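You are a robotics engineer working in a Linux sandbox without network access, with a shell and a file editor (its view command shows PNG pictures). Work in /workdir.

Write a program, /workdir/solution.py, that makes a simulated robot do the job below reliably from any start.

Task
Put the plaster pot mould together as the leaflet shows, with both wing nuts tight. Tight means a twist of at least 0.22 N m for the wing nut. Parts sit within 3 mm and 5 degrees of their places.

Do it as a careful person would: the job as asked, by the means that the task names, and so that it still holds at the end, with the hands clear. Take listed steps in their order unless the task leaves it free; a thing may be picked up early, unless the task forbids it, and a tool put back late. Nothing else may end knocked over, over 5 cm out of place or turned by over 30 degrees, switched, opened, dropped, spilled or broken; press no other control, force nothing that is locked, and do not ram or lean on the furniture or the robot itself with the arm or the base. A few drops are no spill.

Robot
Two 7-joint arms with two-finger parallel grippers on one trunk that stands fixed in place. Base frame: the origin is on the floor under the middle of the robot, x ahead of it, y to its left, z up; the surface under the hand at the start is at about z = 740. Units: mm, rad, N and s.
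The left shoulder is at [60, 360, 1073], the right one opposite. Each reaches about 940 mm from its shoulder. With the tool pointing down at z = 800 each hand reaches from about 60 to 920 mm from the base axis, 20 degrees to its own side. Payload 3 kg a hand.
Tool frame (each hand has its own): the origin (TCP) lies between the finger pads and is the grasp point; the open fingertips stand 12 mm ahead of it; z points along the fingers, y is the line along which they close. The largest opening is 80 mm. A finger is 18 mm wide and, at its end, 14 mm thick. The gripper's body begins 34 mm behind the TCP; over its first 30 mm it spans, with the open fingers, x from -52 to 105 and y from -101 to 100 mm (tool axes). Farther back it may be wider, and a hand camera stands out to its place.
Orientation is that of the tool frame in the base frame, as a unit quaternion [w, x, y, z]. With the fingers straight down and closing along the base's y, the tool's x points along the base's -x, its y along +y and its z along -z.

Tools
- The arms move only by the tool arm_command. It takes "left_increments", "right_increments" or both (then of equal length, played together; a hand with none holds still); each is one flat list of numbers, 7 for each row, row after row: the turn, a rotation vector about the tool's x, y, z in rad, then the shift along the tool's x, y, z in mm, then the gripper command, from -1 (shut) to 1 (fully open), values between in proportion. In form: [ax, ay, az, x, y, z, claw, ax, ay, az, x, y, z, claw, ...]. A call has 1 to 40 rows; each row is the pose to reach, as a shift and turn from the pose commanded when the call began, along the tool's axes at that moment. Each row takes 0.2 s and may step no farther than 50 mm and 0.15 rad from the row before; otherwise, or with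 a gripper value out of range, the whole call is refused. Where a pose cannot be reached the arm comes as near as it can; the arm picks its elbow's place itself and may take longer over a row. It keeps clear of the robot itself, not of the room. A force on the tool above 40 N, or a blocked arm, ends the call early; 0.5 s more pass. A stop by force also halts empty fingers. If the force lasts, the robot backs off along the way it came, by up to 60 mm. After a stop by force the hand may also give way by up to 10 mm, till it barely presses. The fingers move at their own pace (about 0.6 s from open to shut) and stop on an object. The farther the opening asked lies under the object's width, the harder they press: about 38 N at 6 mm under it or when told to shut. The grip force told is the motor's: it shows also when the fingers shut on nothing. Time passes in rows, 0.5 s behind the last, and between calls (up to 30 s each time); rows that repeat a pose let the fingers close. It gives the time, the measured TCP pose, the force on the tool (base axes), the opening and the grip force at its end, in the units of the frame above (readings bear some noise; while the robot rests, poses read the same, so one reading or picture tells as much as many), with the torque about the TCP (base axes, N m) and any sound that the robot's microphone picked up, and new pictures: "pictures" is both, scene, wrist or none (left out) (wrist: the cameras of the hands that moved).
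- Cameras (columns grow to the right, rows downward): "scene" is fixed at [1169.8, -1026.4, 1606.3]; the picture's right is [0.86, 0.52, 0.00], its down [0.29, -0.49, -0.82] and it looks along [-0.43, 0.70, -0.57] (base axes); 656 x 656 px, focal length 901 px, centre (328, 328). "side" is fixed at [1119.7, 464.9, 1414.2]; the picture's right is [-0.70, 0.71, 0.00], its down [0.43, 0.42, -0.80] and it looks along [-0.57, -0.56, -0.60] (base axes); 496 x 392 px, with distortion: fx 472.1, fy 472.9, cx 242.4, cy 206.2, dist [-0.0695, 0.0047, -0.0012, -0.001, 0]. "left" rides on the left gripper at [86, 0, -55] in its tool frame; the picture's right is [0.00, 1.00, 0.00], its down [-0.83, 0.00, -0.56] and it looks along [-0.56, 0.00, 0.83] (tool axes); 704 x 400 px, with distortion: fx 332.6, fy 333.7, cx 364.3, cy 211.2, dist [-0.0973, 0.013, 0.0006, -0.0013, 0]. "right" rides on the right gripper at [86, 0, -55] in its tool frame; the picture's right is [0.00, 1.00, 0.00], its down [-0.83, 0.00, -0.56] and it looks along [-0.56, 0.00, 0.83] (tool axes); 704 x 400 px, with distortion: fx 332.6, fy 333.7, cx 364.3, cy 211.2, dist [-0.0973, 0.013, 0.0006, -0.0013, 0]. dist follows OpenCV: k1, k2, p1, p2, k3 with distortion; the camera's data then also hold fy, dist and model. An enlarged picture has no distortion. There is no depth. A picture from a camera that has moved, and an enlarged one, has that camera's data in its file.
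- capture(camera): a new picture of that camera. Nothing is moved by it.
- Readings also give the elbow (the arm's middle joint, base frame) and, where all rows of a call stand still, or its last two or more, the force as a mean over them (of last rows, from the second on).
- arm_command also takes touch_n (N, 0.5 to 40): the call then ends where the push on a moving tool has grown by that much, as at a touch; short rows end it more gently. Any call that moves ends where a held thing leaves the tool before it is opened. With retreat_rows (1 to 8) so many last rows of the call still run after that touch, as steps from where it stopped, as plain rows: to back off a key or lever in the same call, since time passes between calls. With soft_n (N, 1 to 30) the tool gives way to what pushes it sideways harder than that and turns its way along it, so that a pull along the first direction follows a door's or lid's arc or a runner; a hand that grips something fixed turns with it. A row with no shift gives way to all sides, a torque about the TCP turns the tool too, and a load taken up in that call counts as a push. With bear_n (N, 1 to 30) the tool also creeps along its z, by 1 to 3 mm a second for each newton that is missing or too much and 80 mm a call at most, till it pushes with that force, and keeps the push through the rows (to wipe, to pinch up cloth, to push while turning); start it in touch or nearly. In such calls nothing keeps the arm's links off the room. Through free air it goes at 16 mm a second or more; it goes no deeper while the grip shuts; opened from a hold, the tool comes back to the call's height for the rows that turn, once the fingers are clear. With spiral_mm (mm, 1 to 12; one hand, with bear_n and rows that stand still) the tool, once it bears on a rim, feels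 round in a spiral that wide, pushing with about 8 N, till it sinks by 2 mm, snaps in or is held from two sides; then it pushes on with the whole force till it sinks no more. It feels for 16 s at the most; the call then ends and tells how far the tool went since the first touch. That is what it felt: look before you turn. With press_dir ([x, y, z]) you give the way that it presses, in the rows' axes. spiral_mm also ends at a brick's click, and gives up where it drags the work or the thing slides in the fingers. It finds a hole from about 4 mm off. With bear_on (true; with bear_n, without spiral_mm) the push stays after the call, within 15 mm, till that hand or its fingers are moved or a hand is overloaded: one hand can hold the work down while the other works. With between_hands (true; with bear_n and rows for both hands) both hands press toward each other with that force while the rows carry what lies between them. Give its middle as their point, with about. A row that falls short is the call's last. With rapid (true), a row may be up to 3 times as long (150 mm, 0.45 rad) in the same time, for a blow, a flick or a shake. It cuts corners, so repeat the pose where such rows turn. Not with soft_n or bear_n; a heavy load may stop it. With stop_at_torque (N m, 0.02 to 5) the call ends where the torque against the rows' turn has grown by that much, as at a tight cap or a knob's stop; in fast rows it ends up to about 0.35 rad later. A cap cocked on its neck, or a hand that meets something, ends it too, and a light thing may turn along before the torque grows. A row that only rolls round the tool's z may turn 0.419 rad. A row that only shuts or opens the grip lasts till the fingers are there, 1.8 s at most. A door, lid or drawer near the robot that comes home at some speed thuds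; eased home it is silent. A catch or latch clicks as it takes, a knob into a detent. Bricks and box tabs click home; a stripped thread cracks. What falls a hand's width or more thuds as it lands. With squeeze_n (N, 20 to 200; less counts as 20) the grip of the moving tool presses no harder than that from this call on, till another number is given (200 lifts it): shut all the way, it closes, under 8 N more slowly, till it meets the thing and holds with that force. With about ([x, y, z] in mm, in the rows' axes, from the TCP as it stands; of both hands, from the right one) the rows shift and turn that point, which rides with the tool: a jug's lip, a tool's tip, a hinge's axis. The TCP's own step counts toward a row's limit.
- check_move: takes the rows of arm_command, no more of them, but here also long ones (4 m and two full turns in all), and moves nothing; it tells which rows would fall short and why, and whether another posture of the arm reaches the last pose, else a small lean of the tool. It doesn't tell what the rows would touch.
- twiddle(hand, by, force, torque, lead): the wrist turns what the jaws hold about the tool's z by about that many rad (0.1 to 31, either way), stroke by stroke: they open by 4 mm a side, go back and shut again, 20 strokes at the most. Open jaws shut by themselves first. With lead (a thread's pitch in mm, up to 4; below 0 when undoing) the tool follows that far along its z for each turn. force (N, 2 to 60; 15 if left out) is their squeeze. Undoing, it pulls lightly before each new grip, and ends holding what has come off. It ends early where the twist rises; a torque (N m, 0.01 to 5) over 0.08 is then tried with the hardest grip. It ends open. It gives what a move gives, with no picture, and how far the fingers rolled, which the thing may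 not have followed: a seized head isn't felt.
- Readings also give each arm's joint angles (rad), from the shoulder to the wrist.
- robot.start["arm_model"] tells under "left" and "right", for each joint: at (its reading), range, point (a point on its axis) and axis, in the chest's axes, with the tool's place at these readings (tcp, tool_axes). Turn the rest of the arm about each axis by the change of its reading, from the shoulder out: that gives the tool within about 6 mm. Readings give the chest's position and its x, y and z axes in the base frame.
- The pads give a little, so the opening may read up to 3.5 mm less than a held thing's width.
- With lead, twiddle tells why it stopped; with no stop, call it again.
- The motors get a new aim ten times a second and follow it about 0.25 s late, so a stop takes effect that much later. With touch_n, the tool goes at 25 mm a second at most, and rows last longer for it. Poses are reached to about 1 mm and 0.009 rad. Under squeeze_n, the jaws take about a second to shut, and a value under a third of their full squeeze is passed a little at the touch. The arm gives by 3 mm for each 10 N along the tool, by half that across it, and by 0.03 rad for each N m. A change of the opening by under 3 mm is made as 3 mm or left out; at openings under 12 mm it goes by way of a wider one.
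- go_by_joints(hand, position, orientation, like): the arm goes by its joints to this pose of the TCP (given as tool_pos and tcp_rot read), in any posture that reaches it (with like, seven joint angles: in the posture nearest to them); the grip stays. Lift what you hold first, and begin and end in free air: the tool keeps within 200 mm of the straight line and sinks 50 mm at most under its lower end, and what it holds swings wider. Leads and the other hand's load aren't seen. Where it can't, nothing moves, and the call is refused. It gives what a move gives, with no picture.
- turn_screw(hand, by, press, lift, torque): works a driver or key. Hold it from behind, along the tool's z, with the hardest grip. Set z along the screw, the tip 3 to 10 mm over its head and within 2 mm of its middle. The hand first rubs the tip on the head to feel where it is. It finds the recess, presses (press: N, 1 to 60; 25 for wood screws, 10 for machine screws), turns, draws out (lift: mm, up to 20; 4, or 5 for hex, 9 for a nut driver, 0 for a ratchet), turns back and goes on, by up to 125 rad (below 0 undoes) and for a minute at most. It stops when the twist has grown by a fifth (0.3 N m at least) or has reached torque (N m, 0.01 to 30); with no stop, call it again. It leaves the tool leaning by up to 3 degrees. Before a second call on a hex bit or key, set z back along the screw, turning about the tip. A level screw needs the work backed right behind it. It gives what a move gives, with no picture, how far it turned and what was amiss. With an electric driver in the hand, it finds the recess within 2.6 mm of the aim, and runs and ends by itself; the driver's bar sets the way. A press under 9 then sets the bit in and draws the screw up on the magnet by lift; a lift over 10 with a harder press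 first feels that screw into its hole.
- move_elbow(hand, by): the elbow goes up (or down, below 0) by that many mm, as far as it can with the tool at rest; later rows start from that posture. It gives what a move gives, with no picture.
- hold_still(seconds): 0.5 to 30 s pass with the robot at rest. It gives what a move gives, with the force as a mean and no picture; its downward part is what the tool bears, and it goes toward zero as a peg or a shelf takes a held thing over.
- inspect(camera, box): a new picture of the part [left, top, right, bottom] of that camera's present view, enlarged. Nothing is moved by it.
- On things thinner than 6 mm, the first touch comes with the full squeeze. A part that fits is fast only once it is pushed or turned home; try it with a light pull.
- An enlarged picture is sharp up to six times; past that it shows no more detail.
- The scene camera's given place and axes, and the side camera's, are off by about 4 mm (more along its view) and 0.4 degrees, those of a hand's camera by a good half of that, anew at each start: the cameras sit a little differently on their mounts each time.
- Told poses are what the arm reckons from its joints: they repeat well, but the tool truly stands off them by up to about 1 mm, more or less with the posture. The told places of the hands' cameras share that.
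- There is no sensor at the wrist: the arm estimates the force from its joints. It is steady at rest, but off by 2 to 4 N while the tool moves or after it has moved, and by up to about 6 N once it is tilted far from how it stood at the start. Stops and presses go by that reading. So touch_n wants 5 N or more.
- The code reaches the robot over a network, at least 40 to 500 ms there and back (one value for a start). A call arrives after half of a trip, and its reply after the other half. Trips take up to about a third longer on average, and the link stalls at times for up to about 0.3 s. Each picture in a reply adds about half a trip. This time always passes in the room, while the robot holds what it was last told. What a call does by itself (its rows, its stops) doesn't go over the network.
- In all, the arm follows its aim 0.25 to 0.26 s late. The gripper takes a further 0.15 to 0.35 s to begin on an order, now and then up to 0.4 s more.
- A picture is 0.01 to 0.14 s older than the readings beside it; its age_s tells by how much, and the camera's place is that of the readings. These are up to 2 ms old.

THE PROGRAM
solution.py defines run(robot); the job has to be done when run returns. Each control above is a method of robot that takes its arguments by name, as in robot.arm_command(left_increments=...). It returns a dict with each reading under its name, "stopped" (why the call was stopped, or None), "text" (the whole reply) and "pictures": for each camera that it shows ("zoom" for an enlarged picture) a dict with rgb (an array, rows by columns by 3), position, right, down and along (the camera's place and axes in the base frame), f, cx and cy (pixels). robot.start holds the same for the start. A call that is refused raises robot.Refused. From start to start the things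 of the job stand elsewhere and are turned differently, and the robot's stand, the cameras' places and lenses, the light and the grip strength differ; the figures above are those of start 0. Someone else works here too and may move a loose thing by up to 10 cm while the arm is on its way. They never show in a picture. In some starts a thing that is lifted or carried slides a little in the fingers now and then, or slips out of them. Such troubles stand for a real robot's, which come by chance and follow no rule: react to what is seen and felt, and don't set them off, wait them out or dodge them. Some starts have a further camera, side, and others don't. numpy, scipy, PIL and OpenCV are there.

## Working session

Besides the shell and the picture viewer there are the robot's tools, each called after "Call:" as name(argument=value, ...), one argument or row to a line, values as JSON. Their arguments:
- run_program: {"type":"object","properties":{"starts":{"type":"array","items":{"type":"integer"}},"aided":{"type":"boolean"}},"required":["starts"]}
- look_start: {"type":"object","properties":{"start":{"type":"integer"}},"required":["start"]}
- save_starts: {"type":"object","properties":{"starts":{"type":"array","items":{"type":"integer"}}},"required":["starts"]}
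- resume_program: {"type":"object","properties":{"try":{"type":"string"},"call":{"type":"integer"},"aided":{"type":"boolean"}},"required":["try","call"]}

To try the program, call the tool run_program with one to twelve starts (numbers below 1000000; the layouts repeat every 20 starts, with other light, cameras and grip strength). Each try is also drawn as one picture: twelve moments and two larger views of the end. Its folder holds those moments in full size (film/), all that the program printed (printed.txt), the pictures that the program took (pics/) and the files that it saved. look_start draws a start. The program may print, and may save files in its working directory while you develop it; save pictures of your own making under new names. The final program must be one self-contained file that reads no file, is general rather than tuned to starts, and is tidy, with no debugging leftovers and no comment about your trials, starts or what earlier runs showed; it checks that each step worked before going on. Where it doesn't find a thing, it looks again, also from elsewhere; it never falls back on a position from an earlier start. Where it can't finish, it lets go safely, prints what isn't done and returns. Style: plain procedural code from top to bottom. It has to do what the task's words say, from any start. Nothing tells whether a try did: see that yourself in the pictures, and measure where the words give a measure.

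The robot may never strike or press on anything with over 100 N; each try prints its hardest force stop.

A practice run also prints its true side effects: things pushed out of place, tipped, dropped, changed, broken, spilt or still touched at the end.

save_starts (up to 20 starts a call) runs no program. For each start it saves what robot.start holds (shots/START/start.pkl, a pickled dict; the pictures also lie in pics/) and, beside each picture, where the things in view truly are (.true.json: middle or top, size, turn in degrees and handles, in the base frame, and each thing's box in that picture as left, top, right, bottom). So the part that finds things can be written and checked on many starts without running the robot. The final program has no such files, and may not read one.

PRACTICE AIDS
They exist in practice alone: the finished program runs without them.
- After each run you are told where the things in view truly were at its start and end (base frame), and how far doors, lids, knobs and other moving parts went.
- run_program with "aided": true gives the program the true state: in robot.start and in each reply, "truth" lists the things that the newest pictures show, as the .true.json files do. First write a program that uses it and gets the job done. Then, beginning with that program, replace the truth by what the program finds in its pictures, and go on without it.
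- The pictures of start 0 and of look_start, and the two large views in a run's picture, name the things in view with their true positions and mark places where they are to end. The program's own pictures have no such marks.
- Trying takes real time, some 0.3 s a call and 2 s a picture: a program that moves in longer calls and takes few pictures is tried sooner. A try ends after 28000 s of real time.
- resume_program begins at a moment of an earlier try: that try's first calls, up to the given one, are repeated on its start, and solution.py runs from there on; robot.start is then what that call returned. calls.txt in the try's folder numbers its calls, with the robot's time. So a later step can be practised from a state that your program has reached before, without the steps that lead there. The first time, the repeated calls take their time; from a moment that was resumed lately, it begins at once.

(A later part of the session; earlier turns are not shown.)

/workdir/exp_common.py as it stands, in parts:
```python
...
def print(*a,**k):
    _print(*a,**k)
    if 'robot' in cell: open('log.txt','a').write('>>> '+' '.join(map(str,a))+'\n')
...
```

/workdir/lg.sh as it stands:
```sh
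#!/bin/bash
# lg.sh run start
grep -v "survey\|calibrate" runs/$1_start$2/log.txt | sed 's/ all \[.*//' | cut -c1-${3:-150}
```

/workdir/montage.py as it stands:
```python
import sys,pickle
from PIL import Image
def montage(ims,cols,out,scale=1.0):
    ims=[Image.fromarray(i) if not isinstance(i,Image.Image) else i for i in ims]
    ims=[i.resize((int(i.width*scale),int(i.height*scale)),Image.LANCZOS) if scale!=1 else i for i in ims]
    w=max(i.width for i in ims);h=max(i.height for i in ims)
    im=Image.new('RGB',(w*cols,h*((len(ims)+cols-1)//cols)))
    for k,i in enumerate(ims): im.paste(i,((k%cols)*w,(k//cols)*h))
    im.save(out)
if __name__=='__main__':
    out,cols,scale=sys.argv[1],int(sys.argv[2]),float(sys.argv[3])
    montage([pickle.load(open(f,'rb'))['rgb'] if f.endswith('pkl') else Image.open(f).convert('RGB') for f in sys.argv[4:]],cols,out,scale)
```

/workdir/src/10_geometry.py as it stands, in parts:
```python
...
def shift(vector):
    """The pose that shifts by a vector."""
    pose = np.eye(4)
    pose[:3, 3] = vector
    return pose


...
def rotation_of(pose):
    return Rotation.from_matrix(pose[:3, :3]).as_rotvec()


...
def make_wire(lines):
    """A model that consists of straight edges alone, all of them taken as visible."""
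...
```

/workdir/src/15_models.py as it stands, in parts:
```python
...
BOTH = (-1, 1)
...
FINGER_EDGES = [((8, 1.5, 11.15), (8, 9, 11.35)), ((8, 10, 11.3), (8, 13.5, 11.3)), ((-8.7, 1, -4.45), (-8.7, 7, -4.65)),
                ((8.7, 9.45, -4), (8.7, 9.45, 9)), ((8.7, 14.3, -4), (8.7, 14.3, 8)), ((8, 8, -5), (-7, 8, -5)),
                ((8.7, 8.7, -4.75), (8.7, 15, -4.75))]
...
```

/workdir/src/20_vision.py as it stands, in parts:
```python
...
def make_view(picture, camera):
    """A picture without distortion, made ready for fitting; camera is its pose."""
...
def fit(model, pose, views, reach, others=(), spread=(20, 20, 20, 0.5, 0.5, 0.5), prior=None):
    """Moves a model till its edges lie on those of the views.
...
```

```bash
cd /workdir; ./lg.sh 039 31 190 | grep -n "" | sed -n '/checkpoint screw_on/,$p' | head -40; echo; ./lg.sh 039 26 190 | sed -n '/checkpoint screw_on/,$p' | grep -v "stroke" | head -70
```

```text
116:112 t389 checkpoint screw_on calls 212
117:113 t400 close nut [ 569.46 -144.12 748.13] yaw -74.0 lean 0.2 shown 0.68
118:114 t400 plan r w19 g[ 0. 0. 15.] pitch 0>-0 roll -0.7>0.9 FINAL [564. -3. 847.] lean 0
119:115 t406 refit nut [ 569.95 -145.28 749.78] yaw -74.0 lean 0.4 q 0.6 by [ 0.49 -1.16 -0.46]
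120:116 t411 gripped p [ 569.3 -145.1 764.7] F [-2.6 0.4 -0.1] Tz 0.26 gap 16.7 short 0.62 width 19.0
121:   TRUE t418 nut+1 (563.0, -4.0, 892.0, 0) rel [ 81.4   0.6 153. ]
122:117 t418 refit nut [563.98 -3.73 880.79] yaw 29.6 lean 0.4 q 0.67 by [-0.47 -0.83 -1.39]
123:118 t418 mould base [632.68 38.18 739.35] yaw -150.0 lean 0.1 q 0.79 by [-0.42 0.2 0.16]
124:   TRUE t420 nut+1 (563.0, -2.0, 865.0, 0) rel [ 80.3  -0.2 125.7]
125:119 t420 refit nut [562.85 -1.9 853.01] yaw 29.6 lean 0.2 q 0.66 by [-0.2 -0.13 -0.18]
126:120 t420 mould base [632.39 38.25 738.98] yaw -149.9 lean 0.1 q 0.75 by [-0.29 0.07 -0.37]
127:121 t422 drop nut [563.15 -1.97 850.51] yaw 30.1 lean 0.5 p [563.8 -1.9 867. ] F [-1.2 0.5 0. ] Tz 0.13 gap 16.7 off [-0.1 0.05 4.04]
128:122 t428 stroke p [564.3 -1.5 867.1] F [-1.4 0.7 -0.2] Tz 0.07 gap 23.8 turned 1.01 high 7.3 s None e [1.06 0.52]
129:123 t431 stroke p [563.6 -2. 866.2] F [-4.2 -1.3 1.3] Tz 0.17 gap 23.8 turned 2.99 high 6.7 s None e [0.36 0.02]
130:124 t431 mould base [632.49 37.26 738.55] yaw -150.3 lean 0.1 q 0.77 by [ 0.1 -0.98 -0.43]
131:125 t431 nut nut [563.11 -2.26 842.5 ] yaw -154.9 lean 0.1 q 0.12 n 51 high 3.85 off [0.02 0.01] lag 0.78
132:>>> Trying again: a wing nut isn't to be seen on its stud.
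133:126 t435 checkpoint screw_on calls 236
134:127 t444 close base [632.32 37.97 739.08] yaw -149.9 lean 0.1 shown 0.78
135:128 t453 nut nut [562.89 -2.09 846.45] yaw -91.3 lean 0.1 q 0.1 n 51 high 7.27 off [-0.28 -0.07] lag -1.26
136:129 t463 close nut [550.07 -8.52 846.4 ] yaw -19.9 lean 91.1 shown 0.08
137:130 t463 close nut [537.6 10.84 825.17] yaw 113.2 lean 76.0 shown 0.21
138:131 t487 candidate nut [496.45 6.28 749.15] yaw 119.7 lean 89.9 merit 1.04
139:132 t501 close nut [501.3 5.26 747.16] yaw 129.1 lean 81.3 shown 0.25
140:133 t501 close nut [500.62 4.71 747.01] yaw 120.9 lean 69.3 shown 0.61
141:>>> Trying again: there is no way to grip the nut.
142:134 t501 checkpoint screw_on calls 258
143:135 t522 close base [631.67 38.16 739.15] yaw -149.6 lean 0.1 shown 0.82
144:136 t530 close nut [496.88 5.27 747.49] yaw 119.4 lean 86.5 shown 0.23
145:137 t530 close nut [499.71 4.98 746.8 ] yaw 120.5 lean 69.1 shown 0.63
146:>>> Trying again: there is no way to grip the nut.
147:138 t530 checkpoint screw_on calls 267
148:139 t543 close base [631.78 37.61 738.59] yaw -150.0 lean 0.1 shown 0.77
149:140 t553 close nut [496.58 5.44 747.57] yaw 119.6 lean 81.3 shown 0.22
150:141 t553 close nut [499.37 4.82 746.32] yaw 120.4 lean 69.0 shown 0.61
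151:>>> Trying again: there is no way to grip the nut.
152:142 t553 checkpoint screw_on calls 275
153:143 t565 close base [631.53 37.68 738.58] yaw -150.0 lean 0.2 shown 0.76
154:144 t575 close nut [496.7 5.41 747.76] yaw 119.0 lean 82.9 shown 0.25
155:145 t575 close nut [499.74 4.78 746.78] yaw 120.5 lean 69.0 shown 0.64

112 t382 checkpoint screw_on calls 213
113 t394 close nut [ 640.42 -213.11 748.18] yaw -131.3 lean 0.7 shown 0.62
114 t394 plan r w19 g[ 0. 0. 15.] pitch 1>0 roll 0.2>1.3 FINAL [573. 115. 848.] lean 0
115 t400 refit nut [ 640.15 -213.42 749.23] yaw -131.0 lean 0.5 q 0.66 by [-0.27 -0.31 -0.08]
116 t406 gripped p [ 640.9 -213.8 764.1] F [-0.6 0.8 1.4] Tz 0.28 gap 17.0 short 0.95 width 19.0
   TRUE t412 nut+1 (571.0, 116.0, 893.0, 1) rel [ 81.7  -1.4 152.6]
117 t412 refit nut [571.6 116.08 882.7 ] yaw 27.4 lean 0.6 q 0.68 by [-0.6 0.52 -0.02]
118 t412 mould base [650.17 134.63 740.34] yaw -166.4 lean 0.2 q 0.73 by [-0.38 0.1 -0.05]
   TRUE t414 nut+1 (572.0, 115.0, 865.0, 0) rel [ 80.8   0.4 124.5]
119 t414 refit nut [572.31 115.22 855.18] yaw 28.5 lean 0.5 q 0.67 by [-0.04 0. -0.02]
120 t414 mould base [650.11 134.24 740.6 ] yaw -166.4 lean 0.1 q 0.68 by [-0.06 -0.39 0.26]
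121 t417 drop nut [572.39 115.06 852.38] yaw 28.5 lean 0.1 p [572.4 114.9 867.3] F [0.4 0.2 1.3] Tz 0.23 gap 17.0 off [-0.19 -0.45 4.11]
   TRUE t427 nut+1 (571.0, 115.0, 858.0, 0) rel [ 81.7   0.1 117.2]
124 t427 mould base [649.69 134.71 739.69] yaw -166.3 lean 0.2 q 0.71 by [-0.42 0.47 -0.91]
125 t427 nut nut [571.46 115.15 846.09] yaw 169.8 lean 0.3 q 0.73 n 3 high 6.39 off [-0.61 -0.28] lag 0.02
127 t435 mould base [649.53 134.55 739.56] yaw -166.3 lean 0.2 q 0.75 by [-0.16 -0.16 -0.13]
128 t435 nut nut [571.36 114.95 845.39] yaw -8.1 lean 0.3 q 0.69 n 3 high 5.78 off [-0.6 -0.31] lag 0.04
132 t459 mould base [649.56 134.72 739.74] yaw -166.4 lean 0.2 q 0.73 by [0.04 0.17 0.18]
133 t459 nut nut [571.46 115.35 843.72] yaw 173.5 lean 0.3 q 0.7 n 3 high 3.86 off [-0.58 -0.31] lag 0.04
137 t482 mould base [649.39 135.03 739.46] yaw -166.3 lean 0.3 q 0.74 by [-0.18 0.31 -0.28]
138 t482 nut nut [571.42 115.3 841.6 ] yaw -5.2 lean 0.2 q 0.69 n 3 high 1.99 off [-0.58 -0.3 ] lag 0.04
   TRUE t504 nut+1 (571.0, 115.0, 852.0, 0) rel [ 81.1   0.3 112.4]
142 t504 mould base [649.42 134.27 740.21] yaw -166.2 lean 0.4 q 0.68 by [ 0.04 -0.77 0.76]
143 t504 nut nut [571.54 115.32 841.43] yaw -43.1 lean 0.4 q 0.64 n 3 high 0.7 off [-0.83 -0.02] lag 0.02
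144 t508 checkpoint screw_on calls 262
145 t516 close nut [ 576.12 -205.41 748.71] yaw -91.2 lean 97.2 shown 0.59
146 t525 plan l w43 g[ 0. 9. 15.] pitch -22>43 roll 1.7>-0.4 stop [447. 45. 745.] lean 32
147 t531 refit nut [ 575.05 -206.44 748.73] yaw -90.9 lean 96.9 q 0.64 by [-1.07 -1.03 -0.72]
148 t539 gripped p [ 559.7 -207. 754.7] F [-0.7 -0.4 4.7] Tz 0.05 gap 40.7 short -1.3 width 42.6
149 t546 refit nut [448.02 45.79 769.62] yaw 150.2 lean 31.0 q 0.69 by [-0.21 0.49 -0.2 ]
150 t553 down nut [446.91 44.89 745.12] yaw 149.9 lean 31.4 p [445.9 46.7 761.6] F [-1.1 1.7 1.1] Tz -0.08 gap 40.7 short 3.17
151 t556 checkpoint screw_on calls 286
152 t564 close nut [444.84 41.9 739.64] yaw -29.0 lean 0.5 shown 0.65
153 t564 plan l w19 g[ 0. 0. 15.] pitch 1>-0 roll 1.0>-1.3 FINAL [728. 153. 847.] lean 0
154 t569 refit nut [444.04 41.72 739.94] yaw -28.7 lean 0.6 q 0.69 by [-0.8 -0.17 -0.15]
155 t574 gripped p [444.6 41.9 754.3] F [-0.6 0.6 -0.3] Tz 0.17 gap 17.0 short 0.67 width 19.0
   TRUE t580 nut-1 (728.0, 155.0, 893.0, 1) rel [-80.3  -1.4 153.3]
156 t580 refit nut [727.52 154.48 881.42] yaw 58.5 lean 0.7 q 0.64 by [-0.03 0.48 -0.62]
157 t580 mould base [649.83 133.47 739.4 ] yaw -166.5 lean 0.1 q 0.76 by [ 0.41 -0.8 -0.82]
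   TRUE t583 nut-1 (728.0, 153.0, 866.0, 0) rel [-80.3  -0.7 126.8]
158 t583 refit nut [728.23 151.95 854.31] yaw 58.1 lean 0.3 q 0.62 by [-0.05 -0.02 -0.01]
159 t583 mould base [650.15 133.55 739.22] yaw -166.5 lean 0.1 q 0.78 by [ 0.32 0.08 -0.18]
160 t584 drop nut [728.07 151.93 850.61] yaw 58.5 lean 0.6 p [728. 152.1 865.6] F [0. 2.4 0.5] Tz 0.06 gap 17.0 off [ 0.06 -0.46 3.97]
163 t593 mould base [649.15 133.78 738.85] yaw -166.5 lean 0.2 q 0.77 by [-1. 0.23 -0.36]
164 t593 nut nut [727.25 152.25 842.34] yaw -60.8 lean 0.2 q 0.13 n 51 high 3.68 off [ 0. -0.02] lag -1.39
>>> Trying again: a wing nut isn't to be seen on its stud.
165 t597 checkpoint screw_on calls 311
166 t605 close base [648.62 134.2 739.91] yaw -166.4 lean 0.3 shown 0.85
167 t614 nut nut [726.79 152.57 845.58] yaw -55.7 lean 0.3 q 0.09 n 51 high 5.9 off [-0.01 0.02] lag -1.3
168 t624 close nut [740.8 163.8 838.67] yaw -61.5 lean 1.2 shown 0.06
169 t624 close nut [742.52 150.02 840.46] yaw -109.0 lean 65.9 shown 0.18
170 t647 candidate nut [742.79 264.36 749.16] yaw 27.4 lean 97.1 merit 1.44
171 t662 close nut [743.76 264.97 748.27] yaw 26.5 lean 97.3 shown 0.57
172 t662 plan l w43 g[ 0. 7. 12.] pitch -1>-1 roll -0.2>1.6 stop [441. 235. 749.] lean 97
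173 t668 refit nut [743.31 265.78 749.03] yaw 26.4 lean 97.3 q 0.54 by [-0.45 0.81 -0.43]
174 t675 gripped p [749.3 255.2 752.4] F [-0.6 -0.3 4.1] Tz 0.01 gap 41.1 short -2.15 width 42.6
175 t681 refit nut [441.47 235.27 773.66] yaw 120.1 lean 97.1 q 0.69 by [ 0.45 0.38 -0.64]
176 t686 down nut [440.2 235.17 756.26] yaw 119.6 lean 97.1 p [449.6 242. 760.1] F [-1. -0.7 3.8] Tz 0.06 gap 41.1 short 9.8
177 t689 checkpoint screw_on calls 350
178 t700 close nut [448.24 238.73 751.87] yaw 116.1 lean 120.5 shown 0.6
179 t700 plan l w43 g[ 0. 11. 12.] pitch -31>58 roll -1.8>-0.9 stop [625. -63. 754.] lean 32
180 t708 refit nut [448.02 238.94 752.58] yaw 115.3 lean 120.4 q 0.53 by [-0.22 0.21 -0.41]
181 t716 gripped p [463.2 245.6 755.1] F [ 1.1 -2.1 -1.8] Tz -0.06 gap 41.4 short -0.82 width 42.6
182 t722 refit nut [625.93 -62.77 777.93] yaw 119.4 lean 31.0 q 0.72 by [ 0.53 -0.21 -0.37]
183 t727 down nut [625.07 -63.01 754.21] yaw 120.1 lean 31.5 p [622.9 -64.2 771.2] F [-1.5 2.8 3.2] Tz -0.25 gap 41.4 short 3.36
184 t730 checkpoint screw_on calls 371
185 t738 close nut [622.51 -64.28 748.43] yaw 119.4 lean 0.8 shown 0.67
186 t738 plan l w19 g[ 0. 0. 15.] pitch 1>0 roll 0.4>1.3 FINAL [727. 153. 847.] lean 0
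187 t742 refit nut [622. -64.11 748.84] yaw 118.9 lean 0.7 q 0.69 by [-0.51 0.17 -0.2 ]
188 t747 gripped p [621.7 -64.1 763.2] F [ 1.6 0.6 -0.2] Tz -0.02 gap 17.0 short 0.55 width 19.0
```

```bash
cd /workdir; cut -c1-200 runs/039_start37/log.txt | head -60; cat src/58_handling.py
```

```text
1 t6 calibrate q 0.45
2 t9 calibrate q 0.49
3 t14 calibrate q 0.46
4 t17 calibrate q 0.5
5 t20 calibrate q 0.46
6 t45 calibrate q 0.81
7 t63 survey rail board [ 661.79 -110.99 740. ] yaw -90.1 lean 0.4 merit 1.59
8 t63 survey block board [659.74 403.29 740. ] yaw -90.1 lean 0.3 merit 1.73
9 t63 survey base [664.99 137.57 740. ] yaw 91.9 lean 0.1 merit 1.64
10 t63 survey plate [ 737.72 -110.75 756.74] yaw -90.5 lean 2.2 merit 1.75
11 t63 survey leaflet [900.22 264.39 740. ] yaw -90.5 lean 0.1 merit 1.28
12 t63 survey foot [655.43 403.35 750.05] yaw 89.8 lean 2.7 merit 1.93
13 t63 survey side [765.36 322.91 749.31] yaw 76.5 lean 0.3 merit 1.87
14 t63 survey side [ 640.15 -112.18 746.74] yaw -89.0 lean 2.3 merit 1.4
15 t63 survey pin [717.88 441.38 748.86] yaw 138.4 lean 0.7 merit 1.12
16 t63 survey pin [647.19 484.6 748.76] yaw 152.3 lean 0.7 merit 1.1
17 t63 survey nut [ 619.34 -251.7 738.68] yaw -48.6 lean 0.2 merit 1.33
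18 t63 survey nut [ 547.78 -101.95 747.46] yaw 10.2 lean 0.5 merit 1.06
   TRUE t97 base (666.0, 134.0, 794.0, 0) rel [-3.5 -0.8 54. ]
19 t101 close base [667.19 133.21 740.62] yaw 92.1 lean 0.1 shown 0.79
20 t101 checkpoint advance calls 48
21 t117 close foot [658.99 397.14 747.05] yaw -90.4 lean 1.4 shown 0.37
22 t117 close foot [658.48 402.93 747.8 ] yaw -90.4 lean 1.2 shown 0.39
23 t137 candidate foot [656.02 403.15 749.92] yaw -90.0 lean 3.6 merit 1.89
24 t149 close foot [658.93 397.13 746.96] yaw -90.3 lean 1.3 shown 0.36
25 t149 close foot [658.46 397.54 748.28] yaw -90.1 lean 3.0 shown 0.19
26 t149 candidate foot [642.41 390.44 807.98] yaw 40.2 lean 91.7 merit 1.04
27 t168 close foot [660.32 404.28 775.26] yaw -90.1 lean 94.7 shown 0.29
28 t168 close foot [609.62 404.23 779.52] yaw 90.2 lean 99.7 shown 0.28
29 t168 candidate foot [655.53 396.45 778. ] yaw 89.3 lean 92.1 merit 0.98
30 t185 close foot [658.85 402.5 746.9 ] yaw 89.3 lean 1.9 shown 0.36
31 t185 close foot [658.67 402.51 747.09] yaw 89.2 lean 1.9 shown 0.36
32 t185 candidate foot [676.1 395.89 776.99] yaw -93.0 lean 89.0 merit 0.96
33 t185 candidate foot [644.59 429.64 778.36] yaw -89.9 lean 89.6 merit 0.89
34 t185 candidate foot [615.28 390.31 807.21] yaw 93.2 lean 90.1 merit 0.87
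35 t185 candidate foot [642.35 420.82 806.31] yaw 60.2 lean 88.1 merit 0.83
36 t185 candidate foot [678.69 449.56 777.88] yaw -90.0 lean 90.6 merit 0.62
37 t235 candidate foot [655.61 403.35 749.63] yaw 89.8 lean 2.8 merit 1.88
38 t252 close foot [659.06 397.27 747.32] yaw -90.3 lean 1.4 shown 0.37
39 t252 close foot [658.42 397.72 748.67] yaw -90.1 lean 2.9 shown 0.21
40 t252 candidate foot [643.97 402.02 778.26] yaw -86.8 lean 91.9 merit 1.08
41 t271 close foot [631.83 405.78 774.17] yaw 90.0 lean 100.5 shown 0.34
42 t271 close foot [644. 404.08 772.42] yaw 88.8 lean 134.6 shown 0.1
43 t271 candidate foot [620.61 389.11 806.12] yaw -68.6 lean 88.4 merit 1.07
44 t290 close foot [638.57 404.01 773.54] yaw 90.0 lean 86.9 shown 0.29
45 t290 close foot [633.11 404.01 777.97] yaw 89.9 lean 99.3 shown 0.41
46 t290 candidate foot [642.28 389.05 807.12] yaw -73.0 lean 91.3 merit 1.04
47 t290 candidate foot [654.69 411.44 777.35] yaw 88.4 lean 91.4 merit 0.94
48 t290 candidate foot [677.02 415.83 777.02] yaw -91.8 lean 89.3 merit 0.86
49 t290 candidate foot [675.61 377.58 775.45] yaw -91.4 lean 88.8 merit 0.85
50 t290 candidate foot [651.51 362.53 777.43] yaw 87.8 lean 95.2 merit 0.75
51 t337 candidate foot [655.92 403.76 749.17] yaw -90.1 lean 4.3 merit 1.65
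52 t355 close foot [659.04 397.54 747.28] yaw 89.7 lean 1.3 shown 0.37
53 t355 close foot [653.04 403.86 785.73] yaw 90.0 lean 144.1 shown 0.42
54 t355 candidate foot [674.85 386.55 775.3 ] yaw -90.0 lean 84.2 merit 1.06
55 t373 close foot [658.77 402.8 747.39] yaw 89.2 lean 1.8 shown 0.32
56 t373 close foot [657.89 403.46 748.57] yaw 90.1 lean 0.8 shown 0.19
57 t373 candidate foot [654.7 386.6 777.03] yaw 89.9 lean 91.9 merit 1.05
58 t373 candidate foot [642.21 360.77 807.76] yaw 22.2 lean 91.5 merit 0.96
59 t389 close foot [610.03 375.78 779.86] yaw 90.1 lean 99.7 shown 0.15


# ---------------------------------------------------------------- taking and placing

# How each kind comes to its place: two offsets from it at which the hand looks, and one from which it feels its way.
APPROACHES = {"foot": [(0, 0, 100), (0, 0, 14), (0, 0, 10)], "pin": [(0, 0, 85), (0, 0, 18), (0, 0, 14)],
              "side": [(0, 4, 75), (0, 4, 14), (0, 0.7, 7)], "plate": [(0, 60, 45), (0, 0, 30), (0, 0, 23)],
              "nut": [(0, 0, 35), (0, 0, 7), (0, 0, 4.2)]}


def way_out(tool):
    """The direction nearest to straight up in which the fingers slide off what is between them."""
    return unit(Z - tool[:3, 1] * tool[2, 1])


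def widest_opening(hand, tool, width, thing):
    """The opening, as generous as the things around allow, with which to come down on a part."""
    maps = height_maps(without=thing)
    slacks = [slack for slack in (10, 7, 4.5) if width + 2 * slack <= 80]
    crowding = [crowding_of(hand, tool[None], np.array([width]), maps, slack)[0] for slack in slacks]
    return width + 2 * slacks[int(np.argmin(crowding)) if np.isfinite(crowding[-1]) else -1]


def draw_off(hand, opening):
    """Opens the fingers so far and draws them off what they held."""
    cell["load"] = None
    set_opening(hand, opening)
    glide(hand, shift(way_out(aim_of(hand)) * 30) @ aim_of(hand), step=8, rest=0)


def let_go(hand):
    draw_off(hand, widest_opening(hand, tool_pose(hand), cell["move"]["width"], cell["load"]))


def take(part, move):
    """Grips a part as the move says and lifts it."""
    hand, width = move["hand"], move["width"]
    part["pose"] = min(likenesses(part["kind"], part["pose"]), key=lambda pose: angle_between(pose, move["start"]))
    tool = move["start"] @ move["grip"]
    grip, opening = inverse(part["pose"]) @ tool, widest_opening(hand, tool, width, part)
    travel(hand, shift(way_out(tool) * 45) @ tool, opening)
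    view = take_view(hand, outline_of(part), margin=8)
    height = part["pose"][2, 3]
    if view and not refit(part, [view], 3, (1, 1, 0.3, 0.005, 0.005, 0.02)):
        raise Setback(f"the {part['kind']} is no longer where it was")
    tool = shift(Z * (height - part["pose"][2, 3])) @ part["pose"] @ grip
    settle_at(hand, shift(way_out(tool) * 30) @ tool)
    # The tip of a lying nut's wing rests on the ground, so the fingertips have to go right down to that.
    deeper = 3.5 * (width == WING_SPAN)
    short = press_to(hand, shift(-Z * deeper) @ tool, step=4) - deeper
    if short < 2.5:
        set_opening(hand, 0)
    note("gripped", hand=hand, short=short, width=width)
    if short >= 2.5 or abs(opening_of(hand) - width + 1.5) > 3.5:
        draw_off(hand, opening)
        raise Setback(f"the fingers missed the {part['kind']}")
    cell.update(load=part, move=move, grasp=inverse(tool_pose(hand)) @ part["pose"])
    glide(hand, shift(Z * 20) @ aim_of(hand), step=7, rest=0)


def tool_for(pose):
    """Where the tool must be for the held part to have this pose."""
    return pose @ inverse(cell["grasp"])


def measure_load(hand, view):
    """Sees how the part lies in the hand, where it may have turned or slid. Tells whether the view shows it."""
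    part, tool = cell["load"], tool_pose(hand)
    guesses = [tool @ shift(Z * slide) @ turn(Y * pivot) @ inverse(cell["move"]["grip"])
               for slide in (0, 5, 10) for pivot in (-0.25, 0, 0.25)]
    if part["kind"] == "nut":
        guesses += [part["pose"] @ turn(Z * k * 0.45) for k in BOTH]
    shown = refit(part, [view], 4, (2, 2, 2, 0.05, 0.05, 0.05), guesses)
    cell["grasp"] = inverse(tool) @ part["pose"]
    return shown


def set_down(hand, pose):
    """Stands the held part on the table in this pose."""
    travel(hand, tool_for(shift(Z * 25) @ pose))
    if measure_load(hand, take_view(hand, outline_of(cell["load"]), margin=12)):
        settle_at(hand, tool_for(shift(Z * 8) @ pose))
    short = press_to(hand, tool_for(shift(-Z * 3) @ pose), force=6, step=2)
    note("down", cell["load"], hand=hand, short=short)
    let_go(hand)


def bring_over(hand, place, first=False):
    """Brings the held part over its place, high up at first and then close, and sees part and mould in one picture."""
    part = cell["load"]
    offset = APPROACHES[part["kind"]][0 if first else 1]
    (travel if first else settle_at)(hand, tool_for(cell["base"]["pose"] @ place @ shift(offset)))
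    around = carry(cell["base"]["pose"] @ place, box((-25, 25), (-25, 25), (-8, 0)))
    view = take_view(hand, np.vstack([outline_of(part), around]), margin=10)
    if not measure_load(hand, view) and first:
        raise Setback(f"the {part['kind']} isn't to be seen in the fingers")
    if not refit_mould([view], 4 if first else 2) and first:
        raise Setback("the mould is no longer where it was")


def lower_into(hand, place):
    """Lowers the held part into its place till it touches. Gives how far above its place it then is."""
    part, pose = cell["load"], cell["base"]["pose"] @ place
    settle_at(hand, tool_for(pose @ shift(APPROACHES[part["kind"]][2])))
    press_to(hand, tool_for(shift(-Z * 1.5) @ pose), step=2.5)
    note("touch", hand=hand, off=part["pose"][:3, 3] - pose[:3, 3])
    return part["pose"][2, 3] - pose[2, 3]


def seat(hand, place):
    """Puts the held part into its place on the base, feeling for the way in if it catches."""
    part = cell["load"]
    bring_over(hand, place, first=True)
    for attempt in range(3):
        bring_over(hand, place)
        high = lower_into(hand, place)
        if attempt and high > 1.7:
            before = tool_pose(hand)
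            play(hand, [aim_of(hand)] * 2, bear_n=8, spiral_mm=3, press_dir=[float(n) for n in -before[2, :3]])
            high -= before[2, 3] - tool_pose(hand)[2, 3]
            note("spiral", hand=hand, high=high)
        if high < 1.7:
            return
        glide(hand, shift(Z * max(APPROACHES[part["kind"]][1][2] - high, 3)) @ aim_of(hand), step=5)
    raise Setback(f"the {part['kind']} doesn't go into its place")


def misplacement(part, place):
    """How far a part is from a place on the base, as a share of what is still right."""
    there = cell["base"]["pose"] @ place
    apart = np.linalg.norm(middle_of(part) - carry(there, MODELS[part["kind"]]["centre"]))
    turned = lean_of(part["pose"]) if part["kind"] == "pin" else angle_between(part["pose"], there)
    return max(apart / 2.2, turned / 0.07)


def sits_right(part, place):
    """Looks whether a part that was let go sits in its place; if so, it belongs to the mould from now on."""
    views = views_of(part)
    shown = refit(part, views, 3, (2, 2, 2, 0.03, 0.03, 0.03))
    refit_mould(views)
    note("sits", part, off=(inverse(cell["base"]["pose"] @ place) @ part["pose"])[:3, 3], share=misplacement(part, place))
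    if shown and misplacement(part, place) < 1:
        part.update(place=place, pose=cell["base"]["pose"] @ place)
    return "place" in part
```

```bash
cd /workdir; cat src/55_survey.py; ls runs/039_start37/ | head -60 | tr '\n' ' '; python3 montage.py tmp/m.jpg 3 0.75 runs/039_start37/n021_*.jpg runs/039_start37/n022_*.jpg runs/039_start37/pics/000_left.png
```

```text
# ---------------------------------------------------------------- finding things

SURVEY_ROWS = ((490, 0.44), (660, 0.35), (720, -0.05))
TILE = box((-0.72, 0.72), (-0.57, 0.24), (1,)) * 400
CREDIBLE, CLEARLY = 0.7, {"pin": 0.42, "nut": 0.45}


def survey_poses(hand, sideways):
    """Tool poses high above the hand's half of the table, in the order of a round trip."""
    return [shift([x, HANDED[hand] * y, 1060]) @ DOWN @ turn(Y * pitch)
            for y, rows in zip(sideways, (SURVEY_ROWS, SURVEY_ROWS[::-1])) for x, pitch in rows]


def tiles_from(hand, sideways):
    """Wide views of strips of the table that lie so far to the hand's side."""
    views = []
    for tool in survey_poses(hand, sideways):
        travel(hand, tool, 80)
        views.append(take_view(hand, carry(tool_pose(hand) @ cell["mount"][hand], TILE), margin=0))
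    return views


def survey():
    """Calibrates the hand cameras and maps everything on the table."""
    views = []
    for hand in HANDS:
        for tool in survey_poses(hand, (420, 140))[1:]:
            travel(hand, tool, 80)
            if calibrate_camera(hand):
                break
        tiles = tiles_from(hand, (420, 140))
        cell["tint"][hand] = table_tint(tiles)
        views += tiles
    cell["clutter"][:] = TABLE
    for kinds in (("rail board", "block board", "base", "plate", "leaflet", "foot", "side", "side"),
                  ("pin", "pin", "nut", "nut")):
        for kind in kinds:
            merit, pose = search(kind, views, cell["things"], tries=8 if kind in PLACES else 4)[0]
            if kind not in PLACES:
                pose[2, 3] = TABLE
            if kind in PLACES or kind == "base" or merit > CREDIBLE:
                cell["things"].append({"kind": kind, "pose": pose})
            note("survey", cell["things"][-1], merit=merit)
        map_clutter(views)
    cell["base"] = things_of("base")[0]
    cell["base"]["place"] = np.eye(4)


def things_of(kind):
    return [thing for thing in cell["things"] if thing["kind"] == kind]


def apart_from(thing):
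    """The things that neither are this one nor go with it."""
    return [other for other in cell["things"] if other is not thing and not ("place" in thing and "place" in other)]


def jostled(model, poses, views, others):
    """The best fit from many turns of these poses, for a part that rests in none of the usual ways."""
    chance = np.random.default_rng(0)
    fits = [(pose, support(model, pose, views, others)) for pose in poses]
    for angle in (0.5, 0.5, 0.4, 0.4, 0.3, 0.3, 0.2, 0.2):
        fits = sorted(fits, key=lambda result: -result[1])[:4]
        if fits[0][1] > 0.5:
            break
        fits += [fit(model, turn_about(carry(pose, model["centre"]), chance.normal(0, angle, 3)) @ pose, views, 4, others,
                     (5, 5, 5, 0.3, 0.3, 0.3)) for pose, _ in fits for _ in range(8)]
    return max(fits, key=lambda result: result[1])[0]


def borne_out(thing, pose, views):
    """Whether each of the views by itself clearly shows a thing in about this pose."""
    shown = min(fit(MODELS[thing["kind"]], pose, [view], 1.5, neighbours_of(thing), (1, 1, 1, 0.02, 0.02, 0.02))[1] for view in views)
    note("close", dict(thing, pose=pose), views, shown=shown)
    return shown > CLEARLY.get(thing["kind"], 0.55)


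def look_closely(thing):
    """Measures a thing's pose from two sides. Tells whether it is there."""
    kind, model, views = thing["kind"], MODELS[thing["kind"]], views_of(thing)
    if len(views) < 2:
        return False
    if kind == "base":
        pose = max((fit(model, shift([x, y, 0]) @ thing["pose"], views, 8, neighbours_of(thing), STANDING)
                    for x in (0, -9, 9) for y in (0, -9, 9)), key=lambda result: result[1])[0]
        if not borne_out(thing, pose, views):
            return False
    else:
        poses = [pose for _, pose in search(kind, views, apart_from(thing), middle_of(thing)[:2], (16, 16), tries=6)]
        pose = poses[0]
        if not borne_out(thing, pose, views):
            pose = jostled(model, poses, views, neighbours_of(thing))
            if not borne_out(thing, pose, views):
                return False
        gap = gaps_under(carry(pose, model["skin"]), {0: heights_of(apart_from(thing))}, (0,))[0]
        pose = shift(-Z * gap * (abs(gap) < 2.5)) @ pose
    put_at(thing, pose)
    return True


def lookouts(thing):
    """Sets of wide views, first of the strip where a thing last was, then twice of the whole table."""
    y = np.clip(middle_of(thing)[1], -450, 450)
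    yield tiles_from(HANDS[int(y < 0)], (abs(y),)), (660, y), (380, 200)
    for sideways in ((420, 140), (290, 20)):
        yield [view for hand in HANDS for view in tiles_from(hand, sideways)], (660, 0), (380, 620)


def locate(thing):
    """Measures where a thing is; if it isn't where it was, looks for it from elsewhere."""
    before = thing["pose"]
    if look_closely(thing):
        return
    for views, around, within in lookouts(thing):
        tried = []
        for merit, pose in search(thing["kind"], views, apart_from(thing), around, within):
            note("candidate", dict(thing, pose=pose), merit=merit)
            if merit > 0.8 * CREDIBLE and len(tried) < 3 and all(np.linalg.norm(pose[:3, 3] - place) > 25 for place in tried):
                tried.append(pose[:3, 3])
                put_at(thing, min(spins_of(pose, SPINS[thing["kind"]]), key=lambda spin: angle_between(spin, before)))
                if look_closely(thing):
                    return
    raise Unfinished(f"the {thing['kind']} is nowhere to be seen")
calls.txt film film.png log.txt n019_0_base.jpg n019_0_base.pkl n019_1_base.jpg n019_1_base.pkl n021_0_foot.jpg n021_0_foot.pkl n021_1_foot.jpg n021_1_foot.pkl n022_0_foot.jpg n022_0_foot.pkl n022_1_foot.jpg n022_1_foot.pkl n024_0_foot.jpg n024_0_foot.pkl n024_1_foot.jpg n024_1_foot.pkl n025_0_foot.jpg n025_0_foot.pkl n025_1_foot.jpg n025_1_foot.pkl n027_0_foot.jpg n027_0_foot.pkl n027_1_foot.jpg n027_1_foot.pkl n028_0_foot.jpg n028_0_foot.pkl n028_1_foot.jpg n028_1_foot.pkl n030_0_foot.jpg n030_0_foot.pkl n030_1_foot.jpg n030_1_foot.pkl n031_0_foot.jpg n031_0_foot.pkl n031_1_foot.jpg n031_1_foot.pkl n038_0_foot.jpg n038_0_foot.pkl n038_1_foot.jpg n038_1_foot.pkl n039_0_foot.jpg n039_0_foot.pkl n039_1_foot.jpg n039_1_foot.pkl n041_0_foot.jpg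 n041_0_foot.pkl n041_1_foot.jpg n041_1_foot.pkl n042_0_foot.jpg n042_0_foot.pkl n042_1_foot.jpg n042_1_foot.pkl n044_0_foot.jpg n044_0_foot.pkl n044_1_foot.jpg n044_1_foot.pkl 
```

View /workdir/tmp/m.jpg

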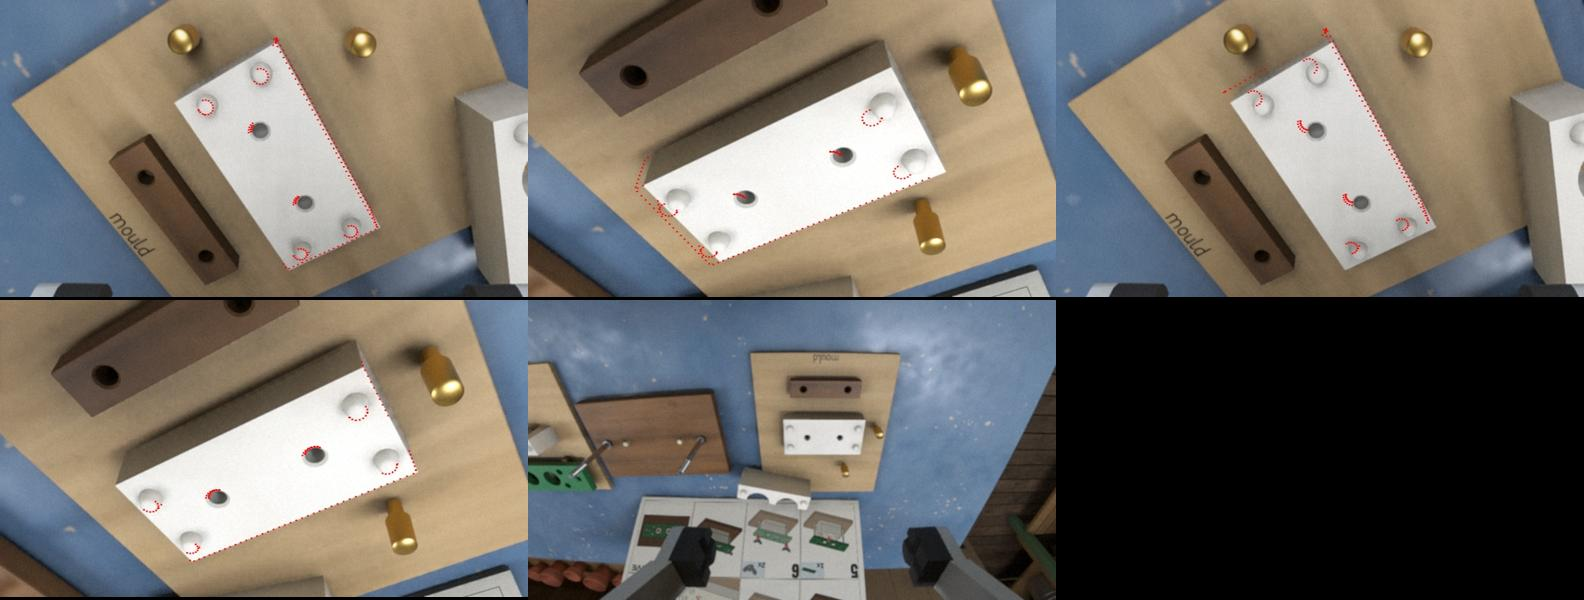

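```bash
cd /workdir; ls runs/039_start37/pics | head -30 | tr '\n' ' '; grep -h calibrate runs/03[4-9]_start*/log.txt | awk '{print $NF}' | sort -n | tr '\n' ' '; cat offl.py | head -50; head -30 runs/039_start37/calls.txt | cut -c1-160
```

```text
000_left.json 000_left.png 000_right.json 000_right.png 000_scene.json 000_scene.png 000_side.json 000_side.png 004_zoom.json 004_zoom.png 005_zoom.json 005_zoom.png 007_zoom.json 007_zoom.png 008_zoom.json 008_zoom.png 011_zoom.json 011_zoom.png 012_zoom.json 012_zoom.png 014_zoom.json 014_zoom.png 015_zoom.json 015_zoom.png 018_zoom.json 018_zoom.png 019_zoom.json 019_zoom.png 021_zoom.json 021_zoom.png 0.45 0.46 0.46 0.49 0.5 0.79 0.79 0.79 0.79 0.8 0.8 0.8 0.81 0.81 0.81 0.81 0.81 0.81 0.81 0.82 0.82 0.82 0.82 0.82 0.82 0.82 0.82 0.82 0.82 0.83 0.83 0.83 0.83 0.83 0.83 0.83 0.84 0.84 0.84 0.84 0.85 0.85 0.85 0.86 """offline helpers: load library, build things from truth"""
import glob,json,pickle,time,sys
src=''.join(open(f).read() for f in sorted(glob.glob('/workdir/src/*.py')))
exec(src); exec(open('/workdir/exp_common.py').read())
def load_truth(n):
    out={}
    for f in glob.glob(f'/workdir/shots/{n}/pics/*.true.json'):
        t=json.load(open(f)); t=t if isinstance(t,list) else t.get('things',t)
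        for x in t: out[(x['name'],tuple(x['centre']))]=x
    return list(out.values())
def revive(p):
    v={**p,**{k:x for k,x in make_view({'rgb':p['rgb'],'f':0,'cx':0,'cy':0},None).items() if k in('smooth','tint')}}; v['blinds']=[(FINGER,b) for b in p['blinds']]; return v
def loadview(f): return revive(pickle.load(open(f,'rb')))
def load_survey(n):
    d=pickle.load(open(f'/workdir/surveys/{n}.pkl','rb')); cell['mount']=d['mount']
    return [revive(p) for p in d['views']],d['truth'],d['fixed']
1 3.9 s arm_command
2 6.1 s arm_command
3 6.4 s inspect
4 6.8 s inspect
5 9.4 s arm_command
6 9.7 s inspect
7 10.1 s inspect
8 13.6 s arm_command
9 13.9 s inspect
10 14.3 s inspect
11 16.8 s arm_command
12 17.0 s inspect
13 17.4 s inspect
14 20.1 s arm_command
15 20.4 s inspect
16 20.9 s inspect
17 24.1 s arm_command
18 24.4 s inspect
19 27.0 s arm_command
20 27.2 s inspect
21 29.6 s arm_command
22 29.8 s inspect
23 33.1 s arm_command
24 33.4 s inspect
25 35.7 s arm_command
26 36.0 s inspect
27 38.5 s arm_command
28 38.8 s inspect
29 42.5 s arm_command
30 45.1 s arm_command
```

```bash
cd /workdir; cat runs/039_start37/pics/004_zoom.json | tr -d ' \n' | cut -c1-700; echo; head -8 runs/039_start37/trace.txt | cut -c1-220; cat > tmp/t_cal.py <<'E'
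exec(open('/workdir/offl.py').read())
import json,sys
def lens_pose(j):
    c=shift(j['position']); c[:3,:3]=Rotation.from_matrix(np.column_stack([j['right'],j['down'],j['along']])).as_matrix(); return c
def cal_views(run,names,nominal):
    out=[]
    for n in names:
        j=json.load(open(f'runs/{run}/pics/{n}.json')); rgb=cv2.imread(f'runs/{run}/pics/{n}.png')[...,::-1].copy()
        out.append(make_view(dict(j,rgb=rgb),nominal))
    return out
nom=shift([86,0,-55]); nom[:3,:3]=Rotation.from_matrix(np.column_stack([[0,1,0],[-.83,0,-.56],[-.56,0,.83]])).as_matrix()
if __name__=='__main__':
    run='039_start37'
    j=json.load(open(f'runs/{run}/pics/000_left.json')); print({k:v for k,v in j.items()})
E
python3 tmp/t_cal.py; python3 montage.py tmp/m.jpg 2 0.8 runs/039_start37/pics/004_zoom.png runs/039_start37/pics/005_zoom.png runs/039_start35/pics/004_zoom.png runs/039_start35/pics/005_zoom.png
```

```text
{"position":[598.8,420.2,1139.4],"right":[0.0039,1.0,0.0022],"down":[0.9697,-0.0043,0.2446],"along":[0.2446,0.0011,-0.9697],"f":924.7,"cx":853.8,"cy":-181.5,"age_s":0.043}

1 t3.9 arm_command right n16  p[ 469.6 -500.2 1089.3] q[ 0.18 -0.41 -0.47  2.4  -0.2   1.12 -0.16] F[-0.1 -1.3  0.7] T[0.01 0.04 0.01] gap80.0  
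2 t6.1 arm_command left n7  p[ 660.1  420.2 1060.1] q[-0.07  0.41 -0.02  1.49 -0.03  1.59 -0.09] F[-0.1 -1.   0.6] T[-0.03 -0.24 -0.13] gap80.0  
5 t9.4 arm_command left n7  p[ 719.3  420.  1060.7] q[-0.09  0.33 -0.01  1.66  0.01  1.1  -0.09] F[-0.7 -0.8  0.2] T[ 0.   -0.21  0.  ] gap80.0  
8 t13.6 arm_command left n12  p[ 720.9  139.7 1060.1] q[ 0.23  0.45  0.11  1.49 -0.07  1.16  0.37] F[1.  0.6 0.9] T[ 0.01 -0.13 -0.04] gap80.0  
11 t16.8 arm_command left n7  p[ 659.9  140.6 1060.5] q[0.21 0.53 0.15 1.32 0.04 1.63 0.34] F[ 0.4 -0.4  1.1] T[ 0.06 -0.25 -0.19] gap80.0  
14 t20.1 arm_command left n8  p[ 489.6  140.1 1060.4] q[0.22 0.07 0.19 1.98 0.16 1.51 0.37] F[-0.7 -0.7  2.2] T[ 0.12 -0.42 -0.17] gap80.0  
17 t24.1 arm_command left n11  p[ 490.   419.7 1058.7] q[-0.04 -0.05 -0.07  2.12 -0.05  1.51 -0.1 ] F[-0.9  0.8  0.6] T[-0.05 -0.32 -0.19] gap80.0  
19 t27.0 arm_command left n8  p[ 659.9  419.4 1060. ] q[-0.04  0.41 -0.06  1.49 -0.01  1.59 -0.1 ] F[-0.6 -0.5  1.4] T[ 0.01 -0.33 -0.18] gap80.0  
{'position': [473.5, 371.4, 1090.7], 'right': [0.0005, 1.0, -0.0028], 'down': [0.8267, 0.0011, 0.5626], 'along': [0.5626, -0.0026, -0.8267], 'f': 332.6, 'cx': 364.3, 'cy': 211.2, 'fy': 333.7, 'dist': [-0.0973, 0.013, 0.0006, -0.0013, 0], 'model': 'radial', 'age_s': 0.036}
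```

View /workdir/tmp/m.jpg

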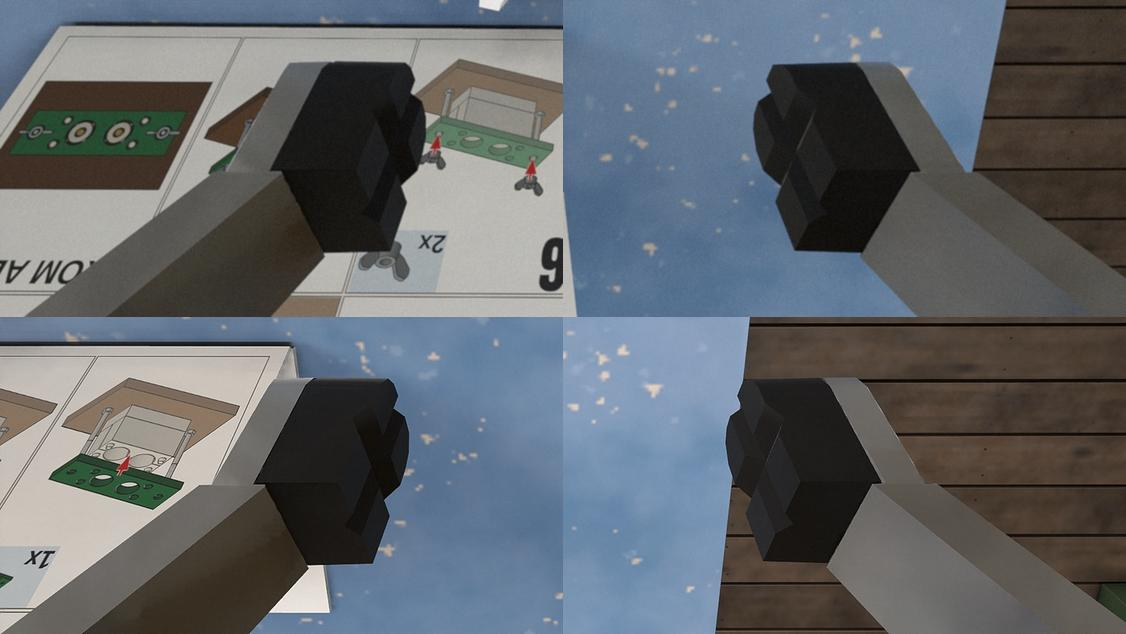

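```bash
cd /workdir; cat > tmp/t_cal2.py <<'E'
exec(open('/workdir/tmp/t_cal.py').read().split("if __name__")[0])
import time
def mount_of(run,hand):
    # told mount: from the first zoom's json and the trace pose is not available exactly -> use nominal
    return nom
for run,names in (('039_start37',('004_zoom','005_zoom')),('039_start35',('004_zoom','005_zoom'))):
    views=cal_views(run,names,nom)
    edges = make_wire([[(x, k * (80 / 2 + y), z) for x, y, z in line] for k in BOTH for line in FINGER_EDGES])
    spread = (3, 3, 3, 0.003, 0.003, 0.003)
    t=time.time()
    fits=[(fit(edges, shift([x, y, z]), views, 2.0, spread=spread, prior=np.eye(4)),(x,y,z)) for x in (-6,-3,0,3,6) for y in (-6,-3,0,3,6) for z in (-6,-3,0,3,6)]
    fits.sort(key=lambda r:-r[0][1])
    print(run,time.time()-t)
    for (p,q),g in fits[:6]: print('  %.2f'%q,p[:3,3],np.degrees(rotation_of(p)),g)
    print('  n good',sum(r[0][1]>fits[0][0][1]-.03 for r in fits))
E
OMP_NUM_THREADS=1 python3 tmp/t_cal2.py
```

```text
039_start37 1.193070650100708
  0.82 [ 2.19  3.58 -1.97] [-0.14  0.04  0.03] (3, 3, -3)
  0.82 [ 2.19  3.58 -1.97] [-0.14  0.04  0.03] (0, 3, -3)
  0.82 [ 2.19  3.58 -1.97] [-0.14  0.04  0.03] (0, 3, 0)
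  0.44 [-1.5   1.28  0.71] [ 0.02  0.05 -0.05] (0, 0, -3)
  0.44 [-1.5   1.28  0.71] [ 0.02  0.05 -0.05] (0, 0, 0)
  0.44 [-1.5   1.28  0.71] [ 0.02  0.05 -0.05] (-3, 3, 0)
  n good 3
039_start35 1.106607437133789
  0.83 [ 0.49  1.01 -0.32] [-0.06  0.03 -0.06] (0, 3, -3)
  0.83 [ 0.49  1.01 -0.32] [-0.06  0.03 -0.06] (0, 0, 3)
  0.83 [ 0.49  1.01 -0.32] [-0.06  0.03 -0.06] (-6, 6, 6)
  0.83 [ 0.49  1.01 -0.32] [-0.06  0.03 -0.06] (-3, 6, 3)
  0.83 [ 0.49  1.01 -0.32] [-0.06  0.03 -0.06] (-6, 6, 3)
  0.83 [ 0.49  1.01 -0.32] [-0.06  0.03 -0.06] (3, 0, 0)
  n good 12
```

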